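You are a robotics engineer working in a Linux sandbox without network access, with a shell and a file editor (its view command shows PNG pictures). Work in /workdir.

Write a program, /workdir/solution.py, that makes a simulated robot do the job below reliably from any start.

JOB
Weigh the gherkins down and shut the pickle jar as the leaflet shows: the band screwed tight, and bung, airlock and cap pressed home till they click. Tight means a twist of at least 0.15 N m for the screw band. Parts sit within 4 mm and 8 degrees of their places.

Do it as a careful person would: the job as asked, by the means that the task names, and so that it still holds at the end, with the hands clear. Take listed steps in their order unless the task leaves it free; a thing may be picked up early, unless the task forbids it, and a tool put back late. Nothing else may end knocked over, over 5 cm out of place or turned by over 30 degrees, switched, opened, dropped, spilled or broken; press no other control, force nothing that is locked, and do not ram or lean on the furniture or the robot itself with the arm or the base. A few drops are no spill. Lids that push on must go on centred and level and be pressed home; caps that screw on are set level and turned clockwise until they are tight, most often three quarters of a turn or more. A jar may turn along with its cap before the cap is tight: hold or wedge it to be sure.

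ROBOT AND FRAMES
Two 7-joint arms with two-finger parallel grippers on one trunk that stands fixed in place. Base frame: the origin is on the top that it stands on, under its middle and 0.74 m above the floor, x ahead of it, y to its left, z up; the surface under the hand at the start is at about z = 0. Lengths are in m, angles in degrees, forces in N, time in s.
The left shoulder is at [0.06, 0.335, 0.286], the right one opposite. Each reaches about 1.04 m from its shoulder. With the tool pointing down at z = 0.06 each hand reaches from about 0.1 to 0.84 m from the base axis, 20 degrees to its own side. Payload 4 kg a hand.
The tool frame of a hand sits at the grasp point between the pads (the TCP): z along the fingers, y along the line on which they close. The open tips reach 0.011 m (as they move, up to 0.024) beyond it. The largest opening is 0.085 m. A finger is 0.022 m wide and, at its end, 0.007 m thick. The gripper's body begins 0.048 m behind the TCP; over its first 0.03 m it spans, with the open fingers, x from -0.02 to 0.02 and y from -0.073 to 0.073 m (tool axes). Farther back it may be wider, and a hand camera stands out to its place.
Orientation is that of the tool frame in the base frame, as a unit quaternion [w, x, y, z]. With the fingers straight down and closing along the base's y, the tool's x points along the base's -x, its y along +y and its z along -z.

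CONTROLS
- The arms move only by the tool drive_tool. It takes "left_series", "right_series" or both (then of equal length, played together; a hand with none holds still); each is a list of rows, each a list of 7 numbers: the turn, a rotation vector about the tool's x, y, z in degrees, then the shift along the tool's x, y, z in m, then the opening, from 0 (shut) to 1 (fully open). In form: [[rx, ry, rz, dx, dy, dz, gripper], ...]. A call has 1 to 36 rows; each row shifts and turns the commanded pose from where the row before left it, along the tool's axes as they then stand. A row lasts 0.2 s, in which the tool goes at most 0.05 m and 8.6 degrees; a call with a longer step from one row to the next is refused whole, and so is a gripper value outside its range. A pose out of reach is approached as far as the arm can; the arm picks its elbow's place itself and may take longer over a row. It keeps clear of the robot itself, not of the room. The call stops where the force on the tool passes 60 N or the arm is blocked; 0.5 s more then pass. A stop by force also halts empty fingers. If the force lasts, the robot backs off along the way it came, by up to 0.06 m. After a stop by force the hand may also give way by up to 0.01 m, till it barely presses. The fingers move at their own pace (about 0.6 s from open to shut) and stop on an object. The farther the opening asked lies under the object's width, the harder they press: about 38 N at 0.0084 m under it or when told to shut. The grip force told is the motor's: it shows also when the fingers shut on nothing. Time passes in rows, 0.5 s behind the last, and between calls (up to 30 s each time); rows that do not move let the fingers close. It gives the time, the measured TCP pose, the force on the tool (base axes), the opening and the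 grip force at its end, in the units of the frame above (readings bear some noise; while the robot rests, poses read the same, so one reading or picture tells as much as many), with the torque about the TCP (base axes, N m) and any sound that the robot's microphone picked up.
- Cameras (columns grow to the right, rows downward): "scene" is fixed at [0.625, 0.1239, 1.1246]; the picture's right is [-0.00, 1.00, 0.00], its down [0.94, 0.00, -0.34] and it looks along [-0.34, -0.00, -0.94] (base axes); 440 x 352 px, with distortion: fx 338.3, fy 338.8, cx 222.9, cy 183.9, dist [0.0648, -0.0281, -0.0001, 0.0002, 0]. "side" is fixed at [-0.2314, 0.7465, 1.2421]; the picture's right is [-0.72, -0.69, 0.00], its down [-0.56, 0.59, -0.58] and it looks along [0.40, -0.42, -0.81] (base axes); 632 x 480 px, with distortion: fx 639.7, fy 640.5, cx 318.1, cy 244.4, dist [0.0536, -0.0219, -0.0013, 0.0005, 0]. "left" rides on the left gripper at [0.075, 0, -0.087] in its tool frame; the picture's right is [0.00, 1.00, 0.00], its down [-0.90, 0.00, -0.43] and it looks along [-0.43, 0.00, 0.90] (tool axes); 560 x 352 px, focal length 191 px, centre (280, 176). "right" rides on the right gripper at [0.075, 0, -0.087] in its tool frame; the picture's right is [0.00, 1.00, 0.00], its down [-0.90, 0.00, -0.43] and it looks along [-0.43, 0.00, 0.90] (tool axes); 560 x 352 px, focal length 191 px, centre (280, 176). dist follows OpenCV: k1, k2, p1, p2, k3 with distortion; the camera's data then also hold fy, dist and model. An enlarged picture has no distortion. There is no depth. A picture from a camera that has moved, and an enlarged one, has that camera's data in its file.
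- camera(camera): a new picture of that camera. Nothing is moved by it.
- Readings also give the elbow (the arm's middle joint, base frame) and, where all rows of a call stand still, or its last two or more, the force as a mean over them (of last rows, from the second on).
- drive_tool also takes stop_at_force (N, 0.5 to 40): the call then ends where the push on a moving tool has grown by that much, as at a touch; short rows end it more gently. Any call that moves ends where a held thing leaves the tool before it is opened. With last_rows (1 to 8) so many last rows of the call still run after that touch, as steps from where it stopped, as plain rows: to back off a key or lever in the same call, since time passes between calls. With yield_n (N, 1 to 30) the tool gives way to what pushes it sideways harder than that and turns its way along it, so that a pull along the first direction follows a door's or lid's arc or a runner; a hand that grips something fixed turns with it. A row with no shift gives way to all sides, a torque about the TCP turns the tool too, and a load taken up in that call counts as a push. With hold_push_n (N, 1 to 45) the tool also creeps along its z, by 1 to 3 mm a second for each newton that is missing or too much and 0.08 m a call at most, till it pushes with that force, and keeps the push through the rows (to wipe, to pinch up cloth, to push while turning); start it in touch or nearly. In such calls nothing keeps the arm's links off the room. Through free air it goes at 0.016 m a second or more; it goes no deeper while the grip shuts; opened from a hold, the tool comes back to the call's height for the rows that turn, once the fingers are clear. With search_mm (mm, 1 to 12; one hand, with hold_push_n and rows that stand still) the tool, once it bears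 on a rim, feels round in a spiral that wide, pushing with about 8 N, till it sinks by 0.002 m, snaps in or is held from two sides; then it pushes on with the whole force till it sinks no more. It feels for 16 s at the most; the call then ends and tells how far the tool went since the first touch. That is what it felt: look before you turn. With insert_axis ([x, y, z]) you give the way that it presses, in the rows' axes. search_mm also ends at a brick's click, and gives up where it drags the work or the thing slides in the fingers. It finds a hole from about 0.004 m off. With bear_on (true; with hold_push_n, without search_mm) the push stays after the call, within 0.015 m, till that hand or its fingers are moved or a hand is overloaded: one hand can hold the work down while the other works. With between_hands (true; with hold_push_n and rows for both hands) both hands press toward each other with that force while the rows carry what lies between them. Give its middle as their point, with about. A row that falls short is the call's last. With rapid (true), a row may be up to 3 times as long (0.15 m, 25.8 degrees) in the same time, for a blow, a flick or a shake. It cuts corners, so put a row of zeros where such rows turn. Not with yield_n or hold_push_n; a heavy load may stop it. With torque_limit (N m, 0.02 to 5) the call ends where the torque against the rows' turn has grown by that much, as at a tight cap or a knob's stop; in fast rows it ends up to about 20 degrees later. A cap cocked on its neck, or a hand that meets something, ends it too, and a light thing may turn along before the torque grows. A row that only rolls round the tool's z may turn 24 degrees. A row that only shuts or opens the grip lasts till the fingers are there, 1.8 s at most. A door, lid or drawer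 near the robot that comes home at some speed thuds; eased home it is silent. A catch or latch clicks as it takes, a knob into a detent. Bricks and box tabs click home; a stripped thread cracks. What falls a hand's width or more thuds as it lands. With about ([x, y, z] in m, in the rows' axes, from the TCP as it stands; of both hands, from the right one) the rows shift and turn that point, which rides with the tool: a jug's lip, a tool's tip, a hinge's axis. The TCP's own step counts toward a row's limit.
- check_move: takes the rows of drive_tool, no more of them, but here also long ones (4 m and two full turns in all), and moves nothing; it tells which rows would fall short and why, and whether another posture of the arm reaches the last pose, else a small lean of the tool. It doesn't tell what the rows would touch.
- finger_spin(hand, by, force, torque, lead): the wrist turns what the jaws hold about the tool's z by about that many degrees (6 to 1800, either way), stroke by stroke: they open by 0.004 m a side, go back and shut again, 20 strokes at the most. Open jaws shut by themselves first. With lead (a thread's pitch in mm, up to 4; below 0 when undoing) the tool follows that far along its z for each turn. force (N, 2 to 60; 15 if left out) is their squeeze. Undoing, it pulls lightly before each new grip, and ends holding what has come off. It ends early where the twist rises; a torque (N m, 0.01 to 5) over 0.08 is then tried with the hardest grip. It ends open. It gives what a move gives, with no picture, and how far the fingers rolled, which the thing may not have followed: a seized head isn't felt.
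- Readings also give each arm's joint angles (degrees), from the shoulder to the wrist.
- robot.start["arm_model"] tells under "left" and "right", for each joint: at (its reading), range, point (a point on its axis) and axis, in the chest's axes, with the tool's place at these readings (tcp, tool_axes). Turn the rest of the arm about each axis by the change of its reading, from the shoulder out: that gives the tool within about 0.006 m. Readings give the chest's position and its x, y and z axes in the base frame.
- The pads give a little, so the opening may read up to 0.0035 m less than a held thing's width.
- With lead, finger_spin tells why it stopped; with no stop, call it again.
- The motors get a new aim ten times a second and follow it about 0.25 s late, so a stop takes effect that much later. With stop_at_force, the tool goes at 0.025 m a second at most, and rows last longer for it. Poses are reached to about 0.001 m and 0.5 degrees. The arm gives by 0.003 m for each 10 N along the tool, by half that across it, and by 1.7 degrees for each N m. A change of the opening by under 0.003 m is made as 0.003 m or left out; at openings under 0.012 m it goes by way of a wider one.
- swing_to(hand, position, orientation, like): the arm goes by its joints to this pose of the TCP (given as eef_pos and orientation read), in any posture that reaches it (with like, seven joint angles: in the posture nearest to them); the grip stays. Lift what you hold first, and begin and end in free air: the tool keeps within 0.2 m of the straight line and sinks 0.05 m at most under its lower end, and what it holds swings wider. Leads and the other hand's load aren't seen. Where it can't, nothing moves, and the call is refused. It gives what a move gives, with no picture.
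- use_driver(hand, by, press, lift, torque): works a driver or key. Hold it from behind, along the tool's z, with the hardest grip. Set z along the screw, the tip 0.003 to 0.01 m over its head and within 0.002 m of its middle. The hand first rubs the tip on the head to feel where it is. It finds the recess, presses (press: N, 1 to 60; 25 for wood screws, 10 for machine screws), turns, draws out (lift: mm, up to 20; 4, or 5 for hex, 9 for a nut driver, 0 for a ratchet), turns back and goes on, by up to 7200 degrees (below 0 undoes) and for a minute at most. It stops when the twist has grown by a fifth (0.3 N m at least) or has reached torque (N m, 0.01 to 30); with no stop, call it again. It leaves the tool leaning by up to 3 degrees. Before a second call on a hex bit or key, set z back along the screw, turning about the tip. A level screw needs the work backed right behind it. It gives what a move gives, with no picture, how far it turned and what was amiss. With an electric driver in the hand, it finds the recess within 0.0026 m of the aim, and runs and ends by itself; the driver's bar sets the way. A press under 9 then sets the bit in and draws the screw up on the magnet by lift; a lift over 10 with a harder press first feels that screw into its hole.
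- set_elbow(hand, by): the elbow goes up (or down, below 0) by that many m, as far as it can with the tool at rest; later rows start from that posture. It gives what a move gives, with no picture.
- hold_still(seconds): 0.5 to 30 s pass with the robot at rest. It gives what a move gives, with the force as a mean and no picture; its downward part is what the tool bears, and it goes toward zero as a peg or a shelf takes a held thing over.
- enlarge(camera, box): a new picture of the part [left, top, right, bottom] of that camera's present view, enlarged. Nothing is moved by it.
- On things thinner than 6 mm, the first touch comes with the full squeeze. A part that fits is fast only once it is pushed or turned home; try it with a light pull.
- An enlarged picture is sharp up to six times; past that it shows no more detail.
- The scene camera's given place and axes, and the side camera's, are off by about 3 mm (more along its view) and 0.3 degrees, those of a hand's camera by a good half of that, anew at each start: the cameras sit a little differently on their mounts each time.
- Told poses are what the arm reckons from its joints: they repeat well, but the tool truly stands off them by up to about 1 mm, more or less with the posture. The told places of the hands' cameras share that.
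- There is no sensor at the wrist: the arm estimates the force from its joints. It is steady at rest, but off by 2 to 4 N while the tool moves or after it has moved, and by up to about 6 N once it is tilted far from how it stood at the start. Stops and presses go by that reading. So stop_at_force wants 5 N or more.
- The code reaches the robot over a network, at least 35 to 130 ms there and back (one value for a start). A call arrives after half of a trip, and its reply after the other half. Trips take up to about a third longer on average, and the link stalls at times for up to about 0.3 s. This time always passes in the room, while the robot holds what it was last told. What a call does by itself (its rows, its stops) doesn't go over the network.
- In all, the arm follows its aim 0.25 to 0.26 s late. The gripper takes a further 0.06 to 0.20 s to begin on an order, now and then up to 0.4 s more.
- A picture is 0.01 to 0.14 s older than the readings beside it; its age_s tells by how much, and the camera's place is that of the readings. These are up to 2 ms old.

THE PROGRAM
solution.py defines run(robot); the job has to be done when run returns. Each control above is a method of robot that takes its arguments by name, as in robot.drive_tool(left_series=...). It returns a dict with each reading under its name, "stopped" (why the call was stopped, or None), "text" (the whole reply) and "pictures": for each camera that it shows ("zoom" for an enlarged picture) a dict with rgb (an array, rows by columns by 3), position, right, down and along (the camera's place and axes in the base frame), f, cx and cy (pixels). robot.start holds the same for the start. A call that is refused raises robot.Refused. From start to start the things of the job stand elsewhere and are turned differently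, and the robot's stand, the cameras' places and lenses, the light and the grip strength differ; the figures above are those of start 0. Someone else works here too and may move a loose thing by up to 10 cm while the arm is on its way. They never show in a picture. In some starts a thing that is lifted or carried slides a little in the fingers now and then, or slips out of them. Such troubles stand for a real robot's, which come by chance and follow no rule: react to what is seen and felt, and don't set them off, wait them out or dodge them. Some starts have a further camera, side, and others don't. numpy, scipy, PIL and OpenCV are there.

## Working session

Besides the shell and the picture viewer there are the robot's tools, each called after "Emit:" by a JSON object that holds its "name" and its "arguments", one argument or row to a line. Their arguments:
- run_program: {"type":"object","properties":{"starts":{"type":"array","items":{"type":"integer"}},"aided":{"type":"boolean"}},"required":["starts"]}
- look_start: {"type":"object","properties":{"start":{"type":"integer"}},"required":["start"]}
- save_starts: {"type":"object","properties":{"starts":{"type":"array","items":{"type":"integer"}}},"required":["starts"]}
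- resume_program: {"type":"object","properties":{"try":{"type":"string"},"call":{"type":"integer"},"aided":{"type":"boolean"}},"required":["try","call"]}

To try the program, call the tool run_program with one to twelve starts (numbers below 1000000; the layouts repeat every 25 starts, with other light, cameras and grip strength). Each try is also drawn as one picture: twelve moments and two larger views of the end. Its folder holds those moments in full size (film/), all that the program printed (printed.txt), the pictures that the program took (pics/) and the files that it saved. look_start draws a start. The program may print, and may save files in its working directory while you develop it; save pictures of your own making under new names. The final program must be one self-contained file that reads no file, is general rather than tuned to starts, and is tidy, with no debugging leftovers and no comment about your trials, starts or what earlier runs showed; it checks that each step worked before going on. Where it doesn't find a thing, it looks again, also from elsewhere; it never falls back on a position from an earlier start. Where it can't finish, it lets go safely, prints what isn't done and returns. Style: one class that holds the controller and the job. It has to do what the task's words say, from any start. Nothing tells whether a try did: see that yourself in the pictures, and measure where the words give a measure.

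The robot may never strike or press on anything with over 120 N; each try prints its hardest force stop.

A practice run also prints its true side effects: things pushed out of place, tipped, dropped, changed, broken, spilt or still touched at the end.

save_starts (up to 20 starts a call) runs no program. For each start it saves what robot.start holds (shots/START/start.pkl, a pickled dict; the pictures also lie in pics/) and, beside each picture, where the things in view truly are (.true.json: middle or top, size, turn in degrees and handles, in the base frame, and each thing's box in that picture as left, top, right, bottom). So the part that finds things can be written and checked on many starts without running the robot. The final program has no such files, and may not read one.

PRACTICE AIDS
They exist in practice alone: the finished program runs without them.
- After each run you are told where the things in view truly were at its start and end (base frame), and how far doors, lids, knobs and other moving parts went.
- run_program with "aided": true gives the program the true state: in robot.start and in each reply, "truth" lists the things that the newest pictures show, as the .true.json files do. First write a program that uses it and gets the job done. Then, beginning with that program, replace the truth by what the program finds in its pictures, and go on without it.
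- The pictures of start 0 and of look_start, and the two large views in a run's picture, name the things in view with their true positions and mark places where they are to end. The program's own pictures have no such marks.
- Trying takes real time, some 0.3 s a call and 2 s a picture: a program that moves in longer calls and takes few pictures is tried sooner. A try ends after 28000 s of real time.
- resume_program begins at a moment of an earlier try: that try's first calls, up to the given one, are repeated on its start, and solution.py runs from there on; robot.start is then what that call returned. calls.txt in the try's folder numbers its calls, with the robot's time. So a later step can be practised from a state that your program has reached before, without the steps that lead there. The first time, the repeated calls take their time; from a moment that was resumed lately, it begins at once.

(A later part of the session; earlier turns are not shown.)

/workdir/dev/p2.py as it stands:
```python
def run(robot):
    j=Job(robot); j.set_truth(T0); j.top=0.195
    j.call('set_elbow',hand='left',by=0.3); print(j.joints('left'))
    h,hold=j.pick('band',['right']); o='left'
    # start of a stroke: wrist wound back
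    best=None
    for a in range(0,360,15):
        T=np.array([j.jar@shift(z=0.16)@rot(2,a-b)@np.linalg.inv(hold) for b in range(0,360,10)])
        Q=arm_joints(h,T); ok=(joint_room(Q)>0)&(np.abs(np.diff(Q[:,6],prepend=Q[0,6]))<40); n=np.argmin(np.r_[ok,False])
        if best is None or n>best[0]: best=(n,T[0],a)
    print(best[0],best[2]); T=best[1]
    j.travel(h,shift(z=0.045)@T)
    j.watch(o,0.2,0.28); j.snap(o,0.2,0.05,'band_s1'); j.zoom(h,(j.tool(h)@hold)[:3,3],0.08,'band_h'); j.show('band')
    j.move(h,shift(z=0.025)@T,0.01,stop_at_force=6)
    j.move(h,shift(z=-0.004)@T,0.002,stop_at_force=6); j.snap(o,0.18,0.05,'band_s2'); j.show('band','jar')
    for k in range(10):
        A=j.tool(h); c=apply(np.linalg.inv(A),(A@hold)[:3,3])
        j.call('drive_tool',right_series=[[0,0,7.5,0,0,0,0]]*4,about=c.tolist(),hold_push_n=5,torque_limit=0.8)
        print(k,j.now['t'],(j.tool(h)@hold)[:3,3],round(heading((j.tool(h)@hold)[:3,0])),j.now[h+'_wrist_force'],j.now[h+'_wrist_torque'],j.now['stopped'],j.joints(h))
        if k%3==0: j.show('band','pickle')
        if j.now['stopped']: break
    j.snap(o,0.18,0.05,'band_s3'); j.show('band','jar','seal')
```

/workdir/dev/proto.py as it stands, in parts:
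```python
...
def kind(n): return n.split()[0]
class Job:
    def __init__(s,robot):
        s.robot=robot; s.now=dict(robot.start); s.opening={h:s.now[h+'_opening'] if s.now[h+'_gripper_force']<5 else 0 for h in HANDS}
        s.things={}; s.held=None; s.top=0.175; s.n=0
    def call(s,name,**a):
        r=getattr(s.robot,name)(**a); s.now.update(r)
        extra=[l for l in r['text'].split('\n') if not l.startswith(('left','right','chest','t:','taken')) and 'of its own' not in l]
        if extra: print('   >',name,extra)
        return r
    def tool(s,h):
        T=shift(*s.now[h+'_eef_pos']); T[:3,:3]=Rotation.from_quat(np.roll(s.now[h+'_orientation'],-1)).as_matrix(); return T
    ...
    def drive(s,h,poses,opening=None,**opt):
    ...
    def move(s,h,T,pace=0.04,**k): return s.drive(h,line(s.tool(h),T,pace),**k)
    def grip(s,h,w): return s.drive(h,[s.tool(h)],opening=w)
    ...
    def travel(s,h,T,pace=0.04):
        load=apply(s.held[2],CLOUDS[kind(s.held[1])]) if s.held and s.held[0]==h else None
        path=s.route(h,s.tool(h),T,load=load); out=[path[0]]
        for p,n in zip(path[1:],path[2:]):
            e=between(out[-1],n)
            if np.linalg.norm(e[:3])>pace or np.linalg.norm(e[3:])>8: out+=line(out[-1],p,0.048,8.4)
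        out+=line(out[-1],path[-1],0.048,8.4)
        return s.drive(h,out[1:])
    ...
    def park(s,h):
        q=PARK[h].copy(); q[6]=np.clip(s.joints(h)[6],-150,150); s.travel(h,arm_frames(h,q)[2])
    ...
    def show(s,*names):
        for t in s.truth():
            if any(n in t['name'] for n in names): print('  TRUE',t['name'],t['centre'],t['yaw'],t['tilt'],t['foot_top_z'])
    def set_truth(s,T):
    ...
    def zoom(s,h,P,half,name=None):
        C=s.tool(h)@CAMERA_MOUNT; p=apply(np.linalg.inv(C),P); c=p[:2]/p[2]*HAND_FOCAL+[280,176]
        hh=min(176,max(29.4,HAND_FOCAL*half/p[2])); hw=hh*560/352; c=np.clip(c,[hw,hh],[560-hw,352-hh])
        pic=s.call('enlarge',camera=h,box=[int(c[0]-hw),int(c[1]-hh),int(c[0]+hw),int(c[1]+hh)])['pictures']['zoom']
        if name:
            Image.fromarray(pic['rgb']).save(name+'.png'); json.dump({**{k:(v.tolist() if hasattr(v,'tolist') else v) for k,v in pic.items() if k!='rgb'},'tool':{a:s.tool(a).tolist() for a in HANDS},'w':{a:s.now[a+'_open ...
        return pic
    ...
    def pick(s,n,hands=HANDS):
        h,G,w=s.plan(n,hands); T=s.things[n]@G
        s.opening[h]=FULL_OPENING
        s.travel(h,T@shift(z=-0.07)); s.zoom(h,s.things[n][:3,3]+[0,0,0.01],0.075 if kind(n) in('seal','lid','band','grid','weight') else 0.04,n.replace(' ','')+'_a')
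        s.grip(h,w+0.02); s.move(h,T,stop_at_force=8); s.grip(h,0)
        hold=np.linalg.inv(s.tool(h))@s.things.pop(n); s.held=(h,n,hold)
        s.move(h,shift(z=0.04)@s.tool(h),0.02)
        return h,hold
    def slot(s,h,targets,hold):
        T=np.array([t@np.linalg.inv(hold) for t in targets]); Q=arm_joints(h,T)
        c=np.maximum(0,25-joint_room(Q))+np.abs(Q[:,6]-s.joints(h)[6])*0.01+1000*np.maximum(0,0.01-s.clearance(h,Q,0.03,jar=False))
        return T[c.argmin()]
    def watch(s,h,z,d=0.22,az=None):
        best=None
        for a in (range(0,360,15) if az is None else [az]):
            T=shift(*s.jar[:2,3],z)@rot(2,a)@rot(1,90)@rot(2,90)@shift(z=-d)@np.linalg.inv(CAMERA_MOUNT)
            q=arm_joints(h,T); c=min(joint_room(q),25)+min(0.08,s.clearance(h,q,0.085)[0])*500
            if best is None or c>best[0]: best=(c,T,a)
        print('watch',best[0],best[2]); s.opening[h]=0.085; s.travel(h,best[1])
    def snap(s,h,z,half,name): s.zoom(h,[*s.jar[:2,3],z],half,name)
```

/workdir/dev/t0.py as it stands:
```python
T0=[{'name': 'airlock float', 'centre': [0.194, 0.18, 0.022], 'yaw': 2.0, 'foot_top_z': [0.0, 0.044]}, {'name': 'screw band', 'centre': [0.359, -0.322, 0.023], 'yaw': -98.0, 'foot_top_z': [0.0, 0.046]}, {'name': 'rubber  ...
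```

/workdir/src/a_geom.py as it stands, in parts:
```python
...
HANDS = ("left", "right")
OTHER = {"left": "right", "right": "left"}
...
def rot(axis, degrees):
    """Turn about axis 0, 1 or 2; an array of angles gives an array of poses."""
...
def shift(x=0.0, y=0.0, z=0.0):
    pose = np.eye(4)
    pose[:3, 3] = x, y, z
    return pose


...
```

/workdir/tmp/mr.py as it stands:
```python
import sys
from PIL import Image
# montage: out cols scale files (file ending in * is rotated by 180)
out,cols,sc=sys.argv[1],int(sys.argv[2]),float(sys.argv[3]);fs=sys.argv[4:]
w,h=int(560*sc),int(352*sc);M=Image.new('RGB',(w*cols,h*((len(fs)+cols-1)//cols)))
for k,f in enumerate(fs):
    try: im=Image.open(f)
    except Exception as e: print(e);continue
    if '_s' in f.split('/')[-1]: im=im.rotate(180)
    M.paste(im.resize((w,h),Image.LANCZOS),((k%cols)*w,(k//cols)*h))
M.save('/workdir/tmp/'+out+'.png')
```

Emit:
{"name": "resume_program", "arguments": {
  "try": "011_start0",
  "call": 147,
  "aided": true
}}

```text
start 0: the program ran to its end; ended at 288 s after 80 calls; force stops 0; side effects: pj band is still touched; picture: runs/012_start0/film.png
truly, at the start (base frame, m): pressing grid middle [0.203, 0.29, 0.018], turned 108.0 degrees; marble weight middle [0.522, 0.323, 0.016], turned -157.0 degrees; marble weight middle [0.287, 0.504, 0.016], turned 6.0 degrees; rubber seal middle [0.162, -0.144, 0.002], turned 178.0 degrees; jar lid middle [0.479, -0.124, 0.013], turned 178.0 degrees; airlock float middle [0.194, 0.18, 0.022], turned 2.0 degrees; screw band middle [0.359, -0.322, 0.023], turned -98.0 degrees; rubber bung middle [0.485, 0.158, 0.011], turned -22.0 degrees; airlock cup middle [0.392, 0.485, 0.018], turned -101.0 degrees;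 airlock cap middle [0.184, 0.085, 0.012], turned -88.0 degrees; pickle jar middle [0.34, 0.1, 0.088], turned -90.0 degrees; seal holder middle [0.285, -0.07, 0.006], turned -45.0 degrees; leaflet middle [0.68, -0.001, 0.133], turned -94.0 degrees; airlock holder middle [0.43, 0.27, 0.01], turned -90.0 degrees
truly, at the end (base frame, m): pressing grid middle [0.338, 0.1, 0.144], turned -54.0 degrees; marble weight middle [0.316, 0.117, 0.146], turned 142.0 degrees; marble weight middle [0.362, 0.081, 0.146], turned -38.0 degrees; rubber seal middle [0.339, 0.099, 0.174], turned 80.0 degrees; jar lid middle [0.339, 0.099, 0.18], turned 36.0 degrees; airlock float middle [0.194, 0.18, 0.022], turned 2.0 degrees; screw band middle [0.339, 0.099, 0.181], turned -95.0 degrees; rubber bung middle [0.485, 0.158, 0.011], turned -22.0 degrees; airlock cup middle [0.392, 0.485, 0.018], turned -101.0 degrees; airlock cap middle [0.184, 0.085, 0.012], turned -88.0 degrees; pickle jar middle [0.339, 0.099, 0.088], turned 142.0 degrees; airlock holder middle [0.43, 0.27, 0.01], turned -90.0 degrees; seal holder middle [0.285, -0.07, 0.006], turned -45.0 degrees; leaflet middle [0.68, -0.001, 0.133], turned -94.0 degrees

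   TR [('screw band', [0.34, 0.098, 0.181], -4.0, 0), ('pickle jar', [0.34, 0.098, 0.088], -129.0, 0)] 0.94
  277s right at [0.4021 0.0836 0.2108] err [-0.1  0.9  0.8] 0.1 F [0.8, 1.7, 9.9] M [-0.08, 0.03, 0.85] w 0.0123 37.6 [ 62.  38. -25.  74.  20.  75.  51.] 
   TR [('screw band', [0.339, 0.1, 0.181], -14.0, 0), ('pickle jar', [0.339, 0.1, 0.088], -139.0, 0)] 0.97
  278s right at [0.3989 0.0717 0.2108] err [ 0.6 -0.5  0.9] 0.2 F [2.8, 2.6, 9.9] M [-0.12, 0.15, 0.74] w 0.0123 37.4 [ 63.  36. -27.  77.  21.  73.  58.] 
   TR [('screw band', [0.34, 0.099, 0.181], -24.0, 0), ('pickle jar', [0.34, 0.099, 0.088], -149.0, 0)] 0.97
  280s right at [0.3935 0.0617 0.2107] err [ 0.9 -0.8  1. ] 0.1 F [4.5, 1.9, 10.7] M [-0.12, 0.09, 0.81] w 0.0123 38.2 [ 64.  34. -30.  81.  22.  71.  66.] 
   TR [('screw band', [0.34, 0.098, 0.181], -34.0, 0), ('pickle jar', [0.34, 0.098, 0.088], -158.0, 0)] 1.08
  281s right at [0.3862 0.0542 0.2104] err [0.9 0.3 0.9] 0.3 F [4.8, 0.7, 12.2] M [-0.14, -0.07, 0.75] w 0.0123 37.6 [ 66.  33. -32.  85.  23.  69.  75.] 
   TR [('screw band', [0.34, 0.099, 0.181], -44.0, 0), ('pickle jar', [0.34, 0.099, 0.088], -168.0, 0)] 1.0
  282s right at [0.3773 0.0465 0.2103] err [ 0.7 -0.3  0.9] 0.0 F [6.7, -1.0, 15.0] M [0.17, 0.21, 0.87] w 0.0123 37.8 [ 69.  31. -35.  88.  24.  67.  84.] 
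   TR [('screw band', [0.339, 0.099, 0.181], -54.0, 0), ('pickle jar', [0.339, 0.099, 0.088], -178.0, 0)] 1.19
  284s right at [0.3674 0.0412 0.2099] err [ 0.6 -0.   0.7] 0.1 F [5.6, -0.8, 18.1] M [-0.04, 0.01, 0.99] w 0.0123 38.1 [ 73.  30. -39.  91.  25.  66.  93.] 
   TR [('screw band', [0.339, 0.099, 0.181], -64.0, 0), ('pickle jar', [0.339, 0.099, 0.088], 172.0, 0)] 1.3
  285s right at [0.3557 0.0369 0.2097] err [-0.5 -0.6  0.7] 0.2 F [5.6, -4.0, 17.9] M [0.17, -0.12, 0.78] w 0.0123 37.7 [ 76.  29. -42.  94.  26.  64. 102.] 
   TR [('screw band', [0.338, 0.099, 0.181], -74.0, 0), ('pickle jar', [0.338, 0.099, 0.088], 162.0, 0)] 1.07
  286s right at [0.3444 0.0368 0.2094] err [-0.7  1.2  0.5] 0.2 F [4.8, -1.1, 18.8] M [0.02, 0.3, 0.7] w 0.0123 38.1 [ 80.  28. -44.  96.  26.  63. 112.] 
   TR [('screw band', [0.338, 0.101, 0.181], -84.0, 0), ('pickle jar', [0.338, 0.101, 0.088], 152.0, 0)] 1.0
  288s right at [0.3344 0.0346 0.2091] err [ 0.6 -1.1  0.4] 0.2 F [4.0, -4.3, 23.2] M [0.18, 0.15, 0.64] w 0.0123 37.7 [ 84.  27. -48.  98.  26.  61. 123.] 
   TR [('screw band', [0.339, 0.099, 0.181], -95.0, 0), ('pickle jar', [0.339, 0.099, 0.088], 142.0, 0)] 0.93
```

```bash
cd /workdir; cut -c1-150 runs/012_start0/printed.txt | head -44
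```

```text
  247s right at [0.3857 0.0544 0.2125] err [0.6 0.4 0.1] 0.4 F [3.7, -4.2, -5.9] M [-0.3, -0.11, 0.31] w 0.0121 37.4 [ 66.  32. -30.  84.  21.  69.  7
   TR [('screw band', [0.34, 0.1, 0.183], 135.0, 0), ('pickle jar', [0.34, 0.1, 0.088], -90.0, 0)] 0.29
  248s right at [0.377  0.0467 0.2122] err [ 0.6 -0.2 -0. ] 0.3 F [2.4, -6.1, -4.4] M [-0.03, -0.19, 0.23] w 0.0121 37.3 [ 68.  30. -33.  88.  22.  67
   TR [('screw band', [0.34, 0.1, 0.183], 125.0, 0), ('pickle jar', [0.34, 0.1, 0.088], -90.0, 0)] 0.13
  250s right at [0.367  0.0411 0.212 ] err [ 0.4 -0.2 -0.1] 0.0 F [3.0, -5.7, -4.4] M [-0.06, -0.22, 0.14] w 0.0121 37.5 [ 71.  29. -35.  91.  23.  65
   TR [('screw band', [0.34, 0.1, 0.183], 115.0, 0), ('pickle jar', [0.34, 0.1, 0.088], -90.0, 0)] 0.16
  251s right at [0.3565 0.0372 0.2121] err [ 0.4 -0.4  0.2] 0.2 F [3.3, -6.5, -4.4] M [-0.07, -0.07, 0.1] w 0.0121 37.4 [ 75.  28. -40.  94.  25.  64.
   TR [('screw band', [0.34, 0.1, 0.183], 105.0, 0), ('pickle jar', [0.34, 0.1, 0.088], -90.0, 0)] 0.2
  253s right at [0.3443 0.0357 0.212 ] err [-0.7 -0.1  0.3] 0.6 F [3.4, -8.9, -4.0] M [0.12, 0.18, -0.01] w 0.0121 37.8 [ 79.  27. -43.  96.  25.  62.
   TR [('screw band', [0.34, 0.101, 0.183], 94.0, 0), ('pickle jar', [0.34, 0.1, 0.088], -90.0, 0)] 0.17
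  254s right at [0.3338 0.0357 0.2117] err [ 0.  -0.2  0.1] 0.3 F [3.7, -7.0, -2.5] M [-0.02, 0.12, -0.17] w 0.0121 37.2 [ 83.  27. -46.  98.  25.  61
   TR [('screw band', [0.34, 0.101, 0.182], 85.0, 0), ('pickle jar', [0.34, 0.1, 0.088], -90.0, 0)] 0.11
  256s right at [0.3339 0.0362 0.2118] err [0.1 0.5 0.1] 0.2 F [-0.1, -1.2, -0.3] M [0.08, -0.14, 0.14] w 0.0299 0.2 [ 83.  27. -46.  98.  25.  61. 12
  257s right at [0.3322 0.0377 0.2429] err [-1.6  2.   1.2] 0.3 F [0.6, -1.2, 0.0] M [0.2, 0.1, -0.1] w 0.0299 0.0 [ 84.  25. -47.  94.  23.  66. 127.
  262s right at [0.3464 0.1635 0.24  ] err [ 0.2 -0.8 -1.7] 0.3 F [-0.4, -1.4, 0.1] M [0.12, -0.09, 0.14] w 0.0299 0.1 [ 63.  42.  -4.  56.   1.  86. 
  263s right at [0.3461 0.1646 0.2127] err [-0.1  0.3  1. ] 0.5 F [-0.1, -1.6, -0.1] M [0.08, -0.14, 0.27] w 0.0299 0.1 [ 63.  43.  -4.  60.   1.  81.
  264s right at [0.3461 0.1645 0.2122] err [ 0.  -0.1 -0.5] 0.2 F [0.2, -1.5, -0.4] M [-0.01, -0.07, 0.28] w 0.0121 37.7 [ 63.  43.  -4.  60.   1.  81
   TR [('screw band', [0.34, 0.1, 0.182], 85.0, 0), ('pickle jar', [0.34, 0.1, 0.088], -90.0, 0)] 0.26
  265s right at [0.3573 0.1624 0.2118] err [0.  0.2 0.3] 0.2 F [-3.1, -2.2, 1.6] M [-0.19, -0.13, 0.08] w 0.0121 37.4 [ 62.  44.  -6.  58.   3.  82. -
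   TR [('screw band', [0.34, 0.1, 0.182], 75.0, 0), ('pickle jar', [0.34, 0.1, 0.088], -90.0, 0)] 0.24
  267s right at [0.3678 0.1585 0.2117] err [-0.   0.2  0.3] 0.2 F [-2.8, -0.7, 2.0] M [-0.16, 0.09, 0.23] w 0.0121 37.8 [ 61.  44.  -8.  58.   5.  83.
   TR [('screw band', [0.34, 0.1, 0.182], 65.0, 0), ('pickle jar', [0.34, 0.1, 0.088], -90.0, 0)] 0.37
  268s right at [0.3774 0.1529 0.2115] err [-0.1  0.3  0.3] 0.3 F [-2.6, -0.9, 2.9] M [-0.13, -0.13, 0.04] w 0.0121 37.6 [ 61.  45. -10.  58.   7.  83
   TR [('screw band', [0.34, 0.1, 0.182], 55.0, 0), ('pickle jar', [0.34, 0.1, 0.088], -90.0, 0)] 0.14
  269s right at [0.3865 0.1451 0.2111] err [ 0.4 -0.2  0.1] 0.5 F [-1.8, -1.0, 3.7] M [-0.35, 0.13, 0.14] w 0.0121 37.5 [ 60.  44. -12.  58.   9.  83.
   TR [('screw band', [0.34, 0.1, 0.182], 44.0, 0), ('pickle jar', [0.34, 0.1, 0.088], -90.0, 0)] 0.17
  271s right at [0.3923 0.138  0.2114] err [-0.9  1.4  0.5] 1.2 F [-2.0, 3.1, 3.7] M [-0.56, 0.12, 0.61] w 0.0121 37.8 [ 60.  44. -13.  59.  10.  82. 
   TR [('screw band', [0.34, 0.1, 0.181], 36.0, 0), ('pickle jar', [0.34, 0.1, 0.088], -90.0, 0)] 0.85
  272s right at [0.3996 0.1267 0.2112] err [ 0.8 -0.1  0.5] 0.4 F [-1.0, 1.1, 5.4] M [-0.19, 0.17, 0.69] w 0.0123 37.8 [ 59.  43. -15.  61.  12.  81. 
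   TR [('screw band', [0.341, 0.099, 0.181], 26.0, 0), ('pickle jar', [0.341, 0.099, 0.088], -99.0, 0)] 0.78
  273s right at [0.4031 0.1154 0.2114] err [ 0.6 -0.8  0.9] 0.3 F [0.2, 0.8, 6.0] M [-0.24, 0.1, 0.97] w 0.0123 37.8 [ 59.  42. -17.  64.  14.  80.  2
   TR [('screw band', [0.341, 0.098, 0.181], 16.0, 0), ('pickle jar', [0.341, 0.098, 0.088], -109.0, 0)] 1.02
  274s right at [0.4044 0.1059 0.2111] err [0.  0.8 0.7] 0.3 F [1.5, 2.6, 7.9] M [-0.4, 0.51, 0.92] w 0.0123 38.1 [ 60.  41. -21.  67.  17.  79.  35.]
   TR [('screw band', [0.34, 0.1, 0.181], 6.0, 0), ('pickle jar', [0.34, 0.1, 0.088], -119.0, 0)] 1.08
  276s right at [0.4047 0.0935 0.2109] err [ 0.4 -0.3  0.7] 0.2 F [0.8, 3.3, 8.1] M [-0.32, 0.16, 0.72] w 0.0123 37.6 [ 60.  39. -23.  70.  18.  77.  
   TR [('screw band', [0.34, 0.098, 0.181], -4.0, 0), ('pickle jar', [0.34, 0.098, 0.088], -129.0, 0)] 0.94
  277s right at [0.4021 0.0836 0.2108] err [-0.1  0.9  0.8] 0.1 F [0.8, 1.7, 9.9] M [-0.08, 0.03, 0.85] w 0.0123 37.6 [ 62.  38. -25.  74.  20.  75.  
   TR [('screw band', [0.339, 0.1, 0.181], -14.0, 0), ('pickle jar', [0.339, 0.1, 0.088], -139.0, 0)] 0.97
  278s right at [0.3989 0.0717 0.2108] err [ 0.6 -0.5  0.9] 0.2 F [2.8, 2.6, 9.9] M [-0.12, 0.15, 0.74] w 0.0123 37.4 [ 63.  36. -27.  77.  21.  73.  
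   TR [('screw band', [0.34, 0.099, 0.181], -24.0, 0), ('pickle jar', [0.34, 0.099, 0.088], -149.0, 0)] 0.97
  280s right at [0.3935 0.0617 0.2107] err [ 0.9 -0.8  1. ] 0.1 F [4.5, 1.9, 10.7] M [-0.12, 0.09, 0.81] w 0.0123 38.2 [ 64.  34. -30.  81.  22.  71. 
   TR [('screw band', [0.34, 0.098, 0.181], -34.0, 0), ('pickle jar', [0.34, 0.098, 0.088], -158.0, 0)] 1.08
  281s right at [0.3862 0.0542 0.2104] err [0.9 0.3 0.9] 0.3 F [4.8, 0.7, 12.2] M [-0.14, -0.07, 0.75] w 0.0123 37.6 [ 66.  33. -32.  85.  23.  69.  7
   TR [('screw band', [0.34, 0.099, 0.181], -44.0, 0), ('pickle jar', [0.34, 0.099, 0.088], -168.0, 0)] 1.0
```

```bash
cd /workdir; grep -n "27[0-3]\.[0-9] s" runs/012_start0/calls.txt; python tmp/mr.py m 3 0.66 runs/005_start0/*cup*.png runs/005_start0/*bung*.png runs/005_start0/*cap*.png runs/005_start0/*float*.png; ls runs/005_start0/ | head -80
```

```text
185:185 270.6 s drive_tool
186:186 270.7 s camera
187:187 270.9 s camera
188:188 271.9 s drive_tool
189:189 272.1 s camera
190:190 272.2 s camera
191:191 273.2 s drive_tool
192:192 273.4 s camera
193:193 273.5 s camera
airlock_cap_0.json
airlock_cap_0.png
airlock_cap_1.json
airlock_cap_1.png
airlock_cup_0.json
airlock_cup_0.png
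airlock_cup_1.json
airlock_cup_1.png
airlock_cup_2.json
airlock_cup_2.png
airlock_float_0.json
airlock_float_0.png
airlock_float_1.json
airlock_float_1.png
airlock_holder_0.json
airlock_holder_0.png
calls.txt
film
film.png
jar_lid_0.json
jar_lid_0.png
jar_lid_1.json
jar_lid_1.png
marble_weight_0.json
marble_weight_0.png
marble_weight_1.json
marble_weight_1.png
marble_weight_2.json
marble_weight_2.png
pickle_jar_0.json
pickle_jar_0.png
pickle_jar_1.json
pickle_jar_1.png
pics
pressing_grid_0.json
pressing_grid_0.png
pressing_grid_1.json
pressing_grid_1.png
printed.txt
rubber_bung_0.json
rubber_bung_0.png
rubber_bung_1.json
rubber_bung_1.png
rubber_seal_0.json
rubber_seal_0.png
rubber_seal_1.json
rubber_seal_1.png
screw_band_0.json
screw_band_0.png
screw_band_1.json
screw_band_1.png
solution.py
```

```bash
cd /workdir; cat > dev/p4.py <<'E'
def run(robot):
    j=Job(robot); j.set_truth(T0); j.things.pop('band'); j.top=0.21; h='right'
    j.grip(h,0.03); j.move(h,shift(z=0.05)@j.tool(h)); j.opening[h]=0.085; j.park(h); j.call('set_elbow',hand=h,by=0.3); j.park('left')
    j.jar[:2,3]=[0.3405,0.0995]
    ring=lambda z:[j.jar@shift(z=z)@rot(2,a) for a in range(0,360,15)]
    def step(n,targets,hover,hands,depth=0.004,half=0.04,open_by=0.012,push=0,zs=0.2):
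        h,hold=j.pick(n,hands); o=OTHER[h]; nm=n.replace(' ','')
        T=j.slot(h,targets,hold); j.travel(h,shift(z=hover)@T)
        zc=(j.tool(h)@hold)[2,3]+0.015
        j.watch(o,zs,0.2); j.snap(o,zc,0.04,nm+'_s1'); j.zoom(h,(j.tool(h)@hold)[:3,3],half,nm+'_h'); j.show(kind(n))
        j.move(h,shift(z=-depth)@T,0.002,stop_at_force=6); j.snap(o,zs,0.04,nm+'_s2'); j.show(kind(n))
        for f in push:
            A=j.tool(h); ax=(A[:3,:3].T@[0,0,-1]).tolist()
            j.drive(h,[A]*8,hold_push_n=f,insert_axis=ax); j.show(kind(n))
        j.grip(h,j.now[h+'_opening']+open_by); j.held=None
        j.move(h,shift(z=hover+0.01)@j.tool(h),0.02); j.zoom(h,j.jar[:3,3]+[0,0,zs],0.04,nm+'_e'); j.snap(o,zs,0.04,nm+'_s3');j.show(kind(n))
        j.park(o); j.park(h)
    step('bung',ring(0.181),0.03,HANDS,push=(10,20,30),zs=0.2)
E
cat src/a_geom.py src/b_parts.py dev/proto.py dev/t0.py dev/p4.py > solution.py
```

```text
(no output)
```

Emit:
{"name": "resume_program", "arguments": {
  "try": "012_start0",
  "call": 188,
  "aided": true
}}

```text
start 0: the program ran to its end; ended at 328 s after 38 calls; force stops 0; side effects: none; picture: runs/013_start0/film.png
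truly, at the start (base frame, m): pressing grid middle [0.203, 0.29, 0.018], turned 108.0 degrees; marble weight middle [0.522, 0.323, 0.016], turned -157.0 degrees; marble weight middle [0.287, 0.504, 0.016], turned 6.0 degrees; rubber seal middle [0.162, -0.144, 0.002], turned 178.0 degrees; jar lid middle [0.479, -0.124, 0.013], turned 178.0 degrees; airlock float middle [0.194, 0.18, 0.022], turned 2.0 degrees; screw band middle [0.359, -0.322, 0.023], turned -98.0 degrees; rubber bung middle [0.485, 0.158, 0.011], turned -22.0 degrees; airlock cup middle [0.392, 0.485, 0.018], turned -101.0 degrees; airlock cap middle [0.184, 0.085, 0.012], turned -88.0 degrees; pickle jar middle [0.34, 0.1, 0.088], turned -90.0 degrees; seal holder middle [0.285, -0.07, 0.006], turned -45.0 degrees; leaflet middle [0.68, -0.001, 0.133], turned -94.0 degrees; airlock holder middle [0.43, 0.27, 0.01], turned -90.0 degrees
truly, at the end (base frame, m): pressing grid middle [0.341, 0.097, 0.144], turned 65.0 degrees; marble weight middle [0.336, 0.069, 0.146], turned -100.0 degrees; marble weight middle [0.346, 0.127, 0.146], turned 80.0 degrees; jar lid middle [0.341, 0.098, 0.18], turned 155.0 degrees; airlock float middle [0.194, 0.18, 0.022], turned 2.0 degrees; screw band middle [0.341, 0.098, 0.181], turned 26.0 degrees; rubber bung middle [0.341, 0.099, 0.191], turned -46.0 degrees; airlock cup middle [0.392, 0.485, 0.018], turned -101.0 degrees; airlock cap middle [0.184, 0.085, 0.012], turned -88.0 degrees
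float64(-0.002), 0.3)
  299s left at [0.3401 0.0993 0.2492] err [-0.3 -0.  -0.7] 0.2 F [-0.4, 1.1, 1.5] M [-0.18, -0.09, 0.05] w 0.0161 38.0 [-32.  12.  -9. 105.   2.  64.   4.] 
watch 36.75576670765018 120
  route right (np.float64(-0.0035115334153003643), 0)
  303s right at [0.3856 0.0215 0.2268] err [ 0.8 -1.3 -3.1] 0.3 F [0.5, -0.5, 0.3] M [0.22, 0.23, 0.11] w 0.0851 0.1 [ 21.  41. -12. 100.  66.  87.  36.] 
  TRUE rubber bung [0.341, 0.099, 0.222] -46.0 1 [0.21, 0.233]
   > drive_tool ["stopped in row 17 (left hand): the force on the tool changed by as much as was asked; the commanded pose now lies on the row's line, as far along as the tool got"]
  308s left at [0.3404 0.0991 0.2188] err [-0.  -0.2  2.9] 0.3 F [-1.2, 0.4, 1.5] M [-0.1, -0.29, 0.06] w 0.0279 37.7 [-32.  14.  -9. 109.   3.  58.   3.] stopped in row 17 (left hand): the force on the tool changed by as much as was asked; the commanded pose now lies on the row's line, as far along as the tool got
  TRUE rubber bung [0.341, 0.099, 0.192] -46.0 0 [0.18, 0.203]
  311s left at [0.3405 0.0989 0.2187] err [ 0.1 -0.2 -0.1] 0.3 F [-2.7, 1.6, 9.8] M [-0.07, -0.3, 0.07] w 0.0279 37.9 [-32.  13.  -9. 109.   3.  57.   3.] 
  TRUE rubber bung [0.341, 0.099, 0.191] -46.0 0 [0.18, 0.203]
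  314s left at [0.3405 0.0988 0.2187] err [ 0.  -0.1  0. ] 0.2 F [-4.7, 3.5, 20.6] M [-0.02, -0.21, 0.06] w 0.0279 37.8 [-32.  13.  -9. 109.   3.  57.   3.] 
  TRUE rubber bung [0.341, 0.099, 0.191] -46.0 0 [0.18, 0.202]
  316s left at [0.3411 0.0984 0.2161] err [ 0.6 -0.4 -2.6] 0.3 F [-3.9, 3.4, 28.7] M [0.06, -0.06, -0.01] w 0.0279 38.1 [-32.  14.  -9. 110.   3.  56.   3.] 
  TRUE rubber bung [0.341, 0.099, 0.191] -46.0 0 [0.18, 0.202]
  318s left at [0.3408 0.0986 0.2161] err [-0.3  0.2  0. ] 0.1 F [-0.1, -0.3, 0.8] M [0.16, -0.13, 0.02] w 0.0396 0.0 [-32.  14.  -9. 110.   3.  56.   3.] 
  319s left at [0.3406 0.0994 0.2424] err [ -0.2   0.8 -13.7] 0.6 F [0.2, -0.1, -0.8] M [-0.01, -0.17, -0.06] w 0.04 0.1 [-32.  12.  -9. 106.   2.  62.   3.] 
  TRUE rubber bung [0.341, 0.099, 0.191] -46.0 0 [0.18, 0.202]
  route right (np.float64(-0.0033356592601736755), 0)
  324s right at [ 0.2417 -0.4206  0.4377] err [-0.1 -0.8  0.2] 0.3 F [1.6, -1.9, -0.6] M [0.26, 0.32, 0.07] w 0.0851 0.1 [  8. -17. -22.  95.  -6. 100.  46.] 
  route left (np.float64(-0.0019999999999998474), 0)
  327s left at [0.2403 0.4196 0.4369] err [-1.5 -0.2 -0.6] 0.4 F [0.6, -1.2, 0.9] M [0.37, 0.07, 0.06] w 0.0396 0.1 [  1. -16.  17.  95.   4. 100.  -4.]
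```

```bash
cd /workdir; cut -c1-170 runs/013_start0/printed.txt | head -16; python tmp/mr.py m 2 1 runs/013_start0/bung_{a,h,s1,s2,s3,e}.png; tail -3 runs/013_start0/calls.txt
```

```text
  273s right at [0.3997 0.1263 0.2107] err [ 0.2 -0.5 -0.5] 0.2 F [-0.7, -0.4, -0.7] M [-0.19, 0.06, 0.22] w 0.0299 0.2 [ 59.  43. -15.  61.  12.  81.  20.] 
  274s right at [0.3996 0.1245 0.2591] err [-0.1 -1.8 -1.6] 1.4 F [0.4, -0.3, -0.9] M [-0.08, 0.11, 0.06] w 0.0299 0.2 [ 59.  41. -15.  56.  12.  89.  22.] 
  route right (np.float64(-0.01925585645628387), 0)
  280s right at [ 0.2439 -0.4204  0.4367] err [ 2.1 -0.6 -0.8] 0.5 F [0.7, -1.5, 0.6] M [0.16, 0.1, 0.09] w 0.0851 0.0 [ 23. -19. -30.  96.  -9. 101.  40.] 
  route left (np.float64(-0.0737683761111126), 0)
  285s left at [0.2415 0.4202 0.4376] err [-0.3  0.4  0.1] 0.2 F [0.5, -0.1, 0.3] M [0.19, -0.11, -0.01] w 0.0851 0.0 [  1. -16.  16.  95.   4. 100. -24.] 
plan bung left 0.0 [-23.  41.   0. 103.  -0.  36.  -1.] tilt 0 0.026057018692531908
  route left (np.float64(-0.010219026648191767), 0)
  289s left at [0.4838 0.1566 0.1065] err [-1.2 -1.4 -0.7] 0.3 F [-0.8, 0.3, 1.7] M [0.09, -0.11, -0.1] w 0.0851 0.1 [-22.  34.   1. 100.  -1.  46.   1.] 
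  291s left at [0.484  0.1568 0.1065] err [0.2 0.2 0. ] 0.1 F [-0.6, 0.5, 1.9] M [-0.06, -0.17, 0.07] w 0.0484 0.0 [-22.  34.   1. 100.  -1.  46.   1.] 
  294s left at [0.4848 0.1582 0.0376] err [-0.2  0.2  0.4] 0.2 F [-0.7, -0.3, 1.1] M [0.12, -0.23, 0.04] w 0.0484 0.0 [-22.  41.   1. 104.  -1.  35.   1.] 
  295s left at [0.485  0.1578 0.0389] err [ 0.2 -0.4  1.3] 0.1 F [-1.2, -0.5, 3.0] M [0.06, -0.21, -0.07] w 0.0161 37.9 [-22.  41.   1. 104.  -1.  35.   1.] 
  296s left at [0.4849 0.1584 0.0779] err [-0.1  0.6 -1. ] 0.1 F [-0.2, 1.2, -0.5] M [-0.04, -0.22, 0.03] w 0.0161 37.8 [-22.  36.   1. 102.  -1.  41.   1.] 
  route left (np.float64(-0.002), 0.3)
  299s left at [0.3401 0.0993 0.2492] err [-0.3 -0.  -0.7] 0.2 F [-0.4, 1.1, 1.5] M [-0.18, -0.09, 0.05] w 0.0161 38.0 [-32.  12.  -9. 105.   2.  64.   4.] 
watch 36.75576670765018 120
224 320.1 s camera
225 324.0 s drive_tool
226 327.4 s drive_tool
```

View /workdir/tmp/m.png

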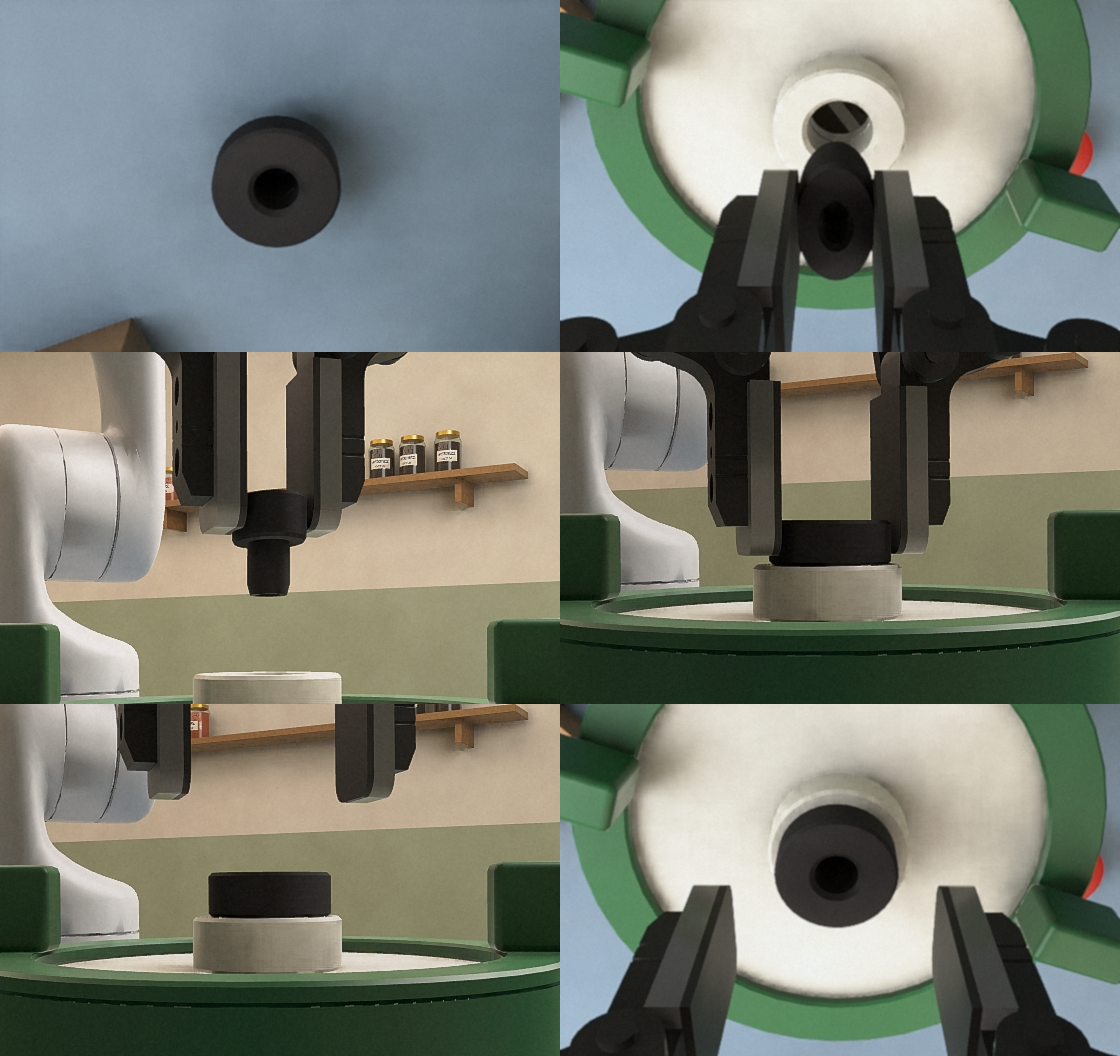

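```bash
cd /workdir; sed -n 200,216p runs/013_start0/calls.txt; cat > dev/p5.py <<'E'
def run(robot):
    j=Job(robot); h='left'; j.opening[h]=0
    A=j.tool(h)
    for z in (0.232,0.228,0.226,0.224,0.222,0.220,0.218,0.216,0.214,0.212,0.210):
        T=A.copy(); T[2,3]=z
        r=j.move(h,T,0.002); j.show('bung')
        print([k for k in r if not k.startswith(('left_','right_'))])
    print(r['text'])
E
cat src/a_geom.py src/b_parts.py dev/proto.py dev/t0.py dev/p5.py > solution.py
```

```text
200 299.4 s drive_tool
201 303.2 s drive_tool
202 303.4 s enlarge
203 303.7 s enlarge
204 303.9 s camera
205 304.1 s camera
206 308.4 s drive_tool
207 308.6 s enlarge
208 308.8 s camera
209 309.0 s camera
210 311.2 s drive_tool
211 311.3 s camera
212 311.5 s camera
213 313.7 s drive_tool
214 313.8 s camera
215 314.0 s camera
216 316.2 s drive_tool
```

Emit:
{"name": "resume_program", "arguments": {
  "try": "013_start0",
  "call": 204,
  "aided": true
}}

```text
start 0: the program ran to its end; ended at 321 s after 33 calls; force stops 0; side effects: pj lid is still touched; pj bung is still touched; picture: runs/014_start0/film.png
truly, at the start (base frame, m): pressing grid middle [0.203, 0.29, 0.018], turned 108.0 degrees; marble weight middle [0.522, 0.323, 0.016], turned -157.0 degrees; marble weight middle [0.287, 0.504, 0.016], turned 6.0 degrees; rubber seal middle [0.162, -0.144, 0.002], turned 178.0 degrees; jar lid middle [0.479, -0.124, 0.013], turned 178.0 degrees; airlock float middle [0.194, 0.18, 0.022], turned 2.0 degrees; screw band middle [0.359, -0.322, 0.023], turned -98.0 degrees; rubber bung middle [0.485, 0.158, 0.011], turned -22.0 degrees; airlock cup middle [0.392, 0.485, 0.018], turned -101.0 degrees; airlock cap middle [0.184, 0.085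, 0.012], turned -88.0 degrees; pickle jar middle [0.34, 0.1, 0.088], turned -90.0 degrees; seal holder middle [0.285, -0.07, 0.006], turned -45.0 degrees; leaflet middle [0.68, -0.001, 0.133], turned -94.0 degrees; airlock holder middle [0.43, 0.27, 0.01], turned -90.0 degrees
truly, at the end (base frame, m): pressing grid middle [0.341, 0.097, 0.144], turned 65.0 degrees; marble weight middle [0.336, 0.069, 0.146], turned -100.0 degrees; marble weight middle [0.346, 0.127, 0.146], turned 80.0 degrees; jar lid middle [0.341, 0.098, 0.18], turned 155.0 degrees; airlock float middle [0.194, 0.18, 0.022], turned 2.0 degrees; screw band middle [0.341, 0.099, 0.181], turned 26.0 degrees; rubber bung middle [0.341, 0.099, 0.191], turned -46.0 degrees; airlock cup middle [0.392, 0.485, 0.018], turned -101.0 degrees; airlock cap middle [0.184, 0.085, 0.012], turned -88.0 degrees; pickle jar middle [0.341, 0.099, 0.088], turned -99.0 degrees; seal holder middle [0.285, -0.07, 0.006], turned -45.0 degrees; airlock holder middle [0.43, 0.27, 0.01], turned -90.0 degrees; leaflet middle [0.68, -0.001, 0.133], turned -94.0 degrees
1 0.1 1.3] 0.0 F [0.1, 1.2, 3.1] M [-0.1, -0.2, 0.0] w 0.0279 37.4 [-32.  14.  -9. 109.   2.  58.   3.] 
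  TRUE rubber bung [0.34, 0.099, 0.192] -46.0 1 [0.18, 0.203]
['stopped', 'text', 't', "left joints allow a turn about the tool's z of", 'chest position', 'chest axes', 'truth', 'pictures']
  315s left at [0.3399 0.0995 0.2189] err [-0.3  0.1  2.9] 0.3 F [-1.7, 2.2, 10.7] M [0.01, -0.2, 0.03] w 0.0279 37.8 [-32.  14.  -9. 109.   2.  58.   3.] 
  TRUE rubber bung [0.341, 0.099, 0.192] -46.0 1 [0.18, 0.203]
['stopped', 'text', 't', "left joints allow a turn about the tool's z of", 'chest position', 'chest axes', 'truth', 'pictures']
  317s left at [0.34   0.0994 0.2187] err [-0.2  0.   4.7] 0.2 F [-4.2, 4.5, 21.5] M [0.01, -0.16, 0.01] w 0.0279 37.9 [-32.  14.  -9. 109.   2.  58.   3.] 
  TRUE rubber bung [0.341, 0.099, 0.191] -46.0 0 [0.18, 0.202]
['stopped', 'text', 't', "left joints allow a turn about the tool's z of", 'chest position', 'chest axes', 'truth', 'pictures']
  318s left at [0.3409 0.0985 0.2161] err [ 0.7 -0.9  4.1] 0.3 F [-4.0, 3.8, 29.4] M [-0.01, -0.24, 0.06] w 0.0279 38.3 [-32.  14.  -9. 109.   2.  57.   3.] 
  TRUE rubber bung [0.341, 0.099, 0.191] -46.0 0 [0.18, 0.202]
['stopped', 'text', 't', "left joints allow a turn about the tool's z of", 'chest position', 'chest axes', 'truth', 'pictures']
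  320s left at [0.341  0.0985 0.2159] err [ 0.8 -0.9  5.9] 0.3 F [-4.7, 3.8, 39.5] M [0.05, -0.31, 0.09] w 0.0279 37.8 [-32.  14.  -9. 109.   2.  57.   3.] 
  TRUE rubber bung [0.341, 0.099, 0.191] -46.0 0 [0.18, 0.202]
['stopped', 'text', 't', "left joints allow a turn about the tool's z of", 'chest position', 'chest axes', 'truth', 'pictures']
t: 320.2
left_eef_pos: [0.341, 0.0985, 0.2159]
left_orientation: [0.003, 0.924, -0.384, 0.002]
left_wrist_force: [-4.7, 3.8, 39.5]
left_wrist_torque: [0.05, -0.31, 0.09]
left_opening: 0.0279
left_gripper_force: 37.8
left_joint angles: [31.6, 13.8, -9.2, 109.0, 2.3, 57.0, 3.4]
left_elbow: [0.1481, 0.283, 0.6949]
right_eef_pos: [0.3854, 0.0216, 0.2273]
right_orientation: [-0.266, 0.732, -0.425, -0.462]
right_wrist_force: [0.5, -0.7, 0.0]
right_wrist_torque: [0.32, 0.43, 0.02]
right_opening: 0.0851
right_gripper_force: 0.0
right_joint angles: [20.8, 41.3, 11.8, 99.7, -65.5, 86.4, -35.4]
right_elbow: [0.3219, -0.236, 0.6009]
left joints allow a turn about the tool's z of: [240.0, -260.0]
chest position: [-0.0001, 0.0001, 0.2857]
chest axes: [[1.0, 0.0, 0.0005], [0.0, 1.0, 0.0001], [-0.0005, -0.0001, 1.0]]
```

```bash
cd /workdir; grep -v "^\['stop" runs/014_start0/printed.txt | cut -c1-170 | head -24; ls runs/014_start0/; grep -ril "click\|sound\|heard" runs/*/printed.txt runs/*/calls.txt
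```

```text
  306s left at [0.3399 0.0992 0.2313] err [-0.3 -0.2 -0.7] 0.0 F [-0.9, 0.4, 1.4] M [-0.06, -0.24, 0.04] w 0.0279 38.0 [-32.  13.  -9. 107.   2.  60.   4.] 
  TRUE rubber bung [0.34, 0.099, 0.204] -46.0 1 [0.193, 0.215]
  308s left at [0.3402 0.099  0.2287] err [ 0.  -0.4  0.7] 0.0 F [-0.9, 0.0, 1.4] M [0.01, -0.16, -0.03] w 0.0279 38.0 [-32.  13.  -9. 107.   2.  60.   4.] 
  TRUE rubber bung [0.341, 0.099, 0.201] -46.0 1 [0.19, 0.213]
  TRUE rubber bung [0.34, 0.099, 0.201] -46.0 1 [0.19, 0.213]
  309s left at [0.3406 0.0996 0.2267] err [0.4 0.2 0.7] 0.2 F [-0.5, -0.6, 1.3] M [-0.15, -0.26, 0.05] w 0.0279 37.6 [-32.  13.  -9. 108.   2.  59.   4.] 
  TRUE rubber bung [0.341, 0.099, 0.199] -46.0 1 [0.188, 0.21]
  310s left at [0.3407 0.0992 0.2226] err [ 0.5 -0.2 -1.4] 0.0 F [0.3, -1.4, 0.7] M [-0.04, -0.33, 0.17] w 0.0279 38.0 [-32.  13.  -9. 108.   2.  59.   4.] 
  TRUE rubber bung [0.341, 0.099, 0.195] -46.0 1 [0.184, 0.206]
  311s left at [0.3399 0.0995 0.2225] err [-0.3  0.1  0.5] 0.1 F [1.0, 0.6, 0.7] M [0.09, -0.14, 0.05] w 0.0279 37.6 [-32.  13.  -9. 108.   2.  58.   3.] 
  TRUE rubber bung [0.34, 0.099, 0.195] -46.0 1 [0.184, 0.207]
  313s left at [0.3402 0.0996 0.2197] err [ 0.   0.2 -0.3] 0.0 F [0.5, 0.3, 1.5] M [-0.12, -0.31, -0.03] w 0.0279 37.6 [-32.  14.  -9. 109.   2.  58.   4.] 
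  TRUE rubber bung [0.34, 0.099, 0.192] -46.0 1 [0.181, 0.204]
  314s left at [0.3403 0.0995 0.2193] err [0.1 0.1 1.3] 0.0 F [0.1, 1.2, 3.1] M [-0.1, -0.2, 0.0] w 0.0279 37.4 [-32.  14.  -9. 109.   2.  58.   3.] 
  TRUE rubber bung [0.34, 0.099, 0.192] -46.0 1 [0.18, 0.203]
  315s left at [0.3399 0.0995 0.2189] err [-0.3  0.1  2.9] 0.3 F [-1.7, 2.2, 10.7] M [0.01, -0.2, 0.03] w 0.0279 37.8 [-32.  14.  -9. 109.   2.  58.   3.] 
  TRUE rubber bung [0.341, 0.099, 0.192] -46.0 1 [0.18, 0.203]
  317s left at [0.34   0.0994 0.2187] err [-0.2  0.   4.7] 0.2 F [-4.2, 4.5, 21.5] M [0.01, -0.16, 0.01] w 0.0279 37.9 [-32.  14.  -9. 109.   2.  58.   3.] 
  TRUE rubber bung [0.341, 0.099, 0.191] -46.0 0 [0.18, 0.202]
  318s left at [0.3409 0.0985 0.2161] err [ 0.7 -0.9  4.1] 0.3 F [-4.0, 3.8, 29.4] M [-0.01, -0.24, 0.06] w 0.0279 38.3 [-32.  14.  -9. 109.   2.  57.   3.] 
  TRUE rubber bung [0.341, 0.099, 0.191] -46.0 0 [0.18, 0.202]
  320s left at [0.341  0.0985 0.2159] err [ 0.8 -0.9  5.9] 0.3 F [-4.7, 3.8, 39.5] M [0.05, -0.31, 0.09] w 0.0279 37.8 [-32.  14.  -9. 109.   2.  57.   3.] 
  TRUE rubber bung [0.341, 0.099, 0.191] -46.0 0 [0.18, 0.202]
t: 320.2
calls.txt
film
film.png
pics
printed.txt
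solution.py
```

```bash
cd /workdir; cat > dev/p5.py <<'E'
def run(robot):
    j=Job(robot); h='left'; j.opening[h]=0
    A=j.tool(h)
    def z(v):
        T=A.copy(); T[2,3]=v; return T
    j.move(h,z(0.2185),0.002,stop_at_force=6); j.show('bung')
    j.move(h,z(0.226),0.002); j.show('bung')
    j.move(h,z(0.2185),0.002,stop_at_force=6); j.show('bung')
    j.grip(h,0.04); j.move(h,z(0.245),0.01); j.grip(h,0.0); j.show('bung')
    j.move(h,z(0.22),0.002,stop_at_force=6); j.snap('right',0.2,0.04,'b_s1')
    for f in(10,20,30,40,45):
        r=j.drive(h,[j.tool(h)]*8,hold_push_n=f); j.show('bung')
    j.snap('right',0.2,0.04,'b_s2')
    j.move(h,z(0.26),0.01);j.grip(h,0.04); j.move(h,z(0.2195),0.004,stop_at_force=6); j.grip(h,0)
    for v in (0.221,0.223,0.225,0.227):
        j.move(h,z(v),0.002); j.show('bung')
E
cat src/a_geom.py src/b_parts.py dev/proto.py dev/t0.py dev/p5.py > solution.py
```

```text
(no output)
```

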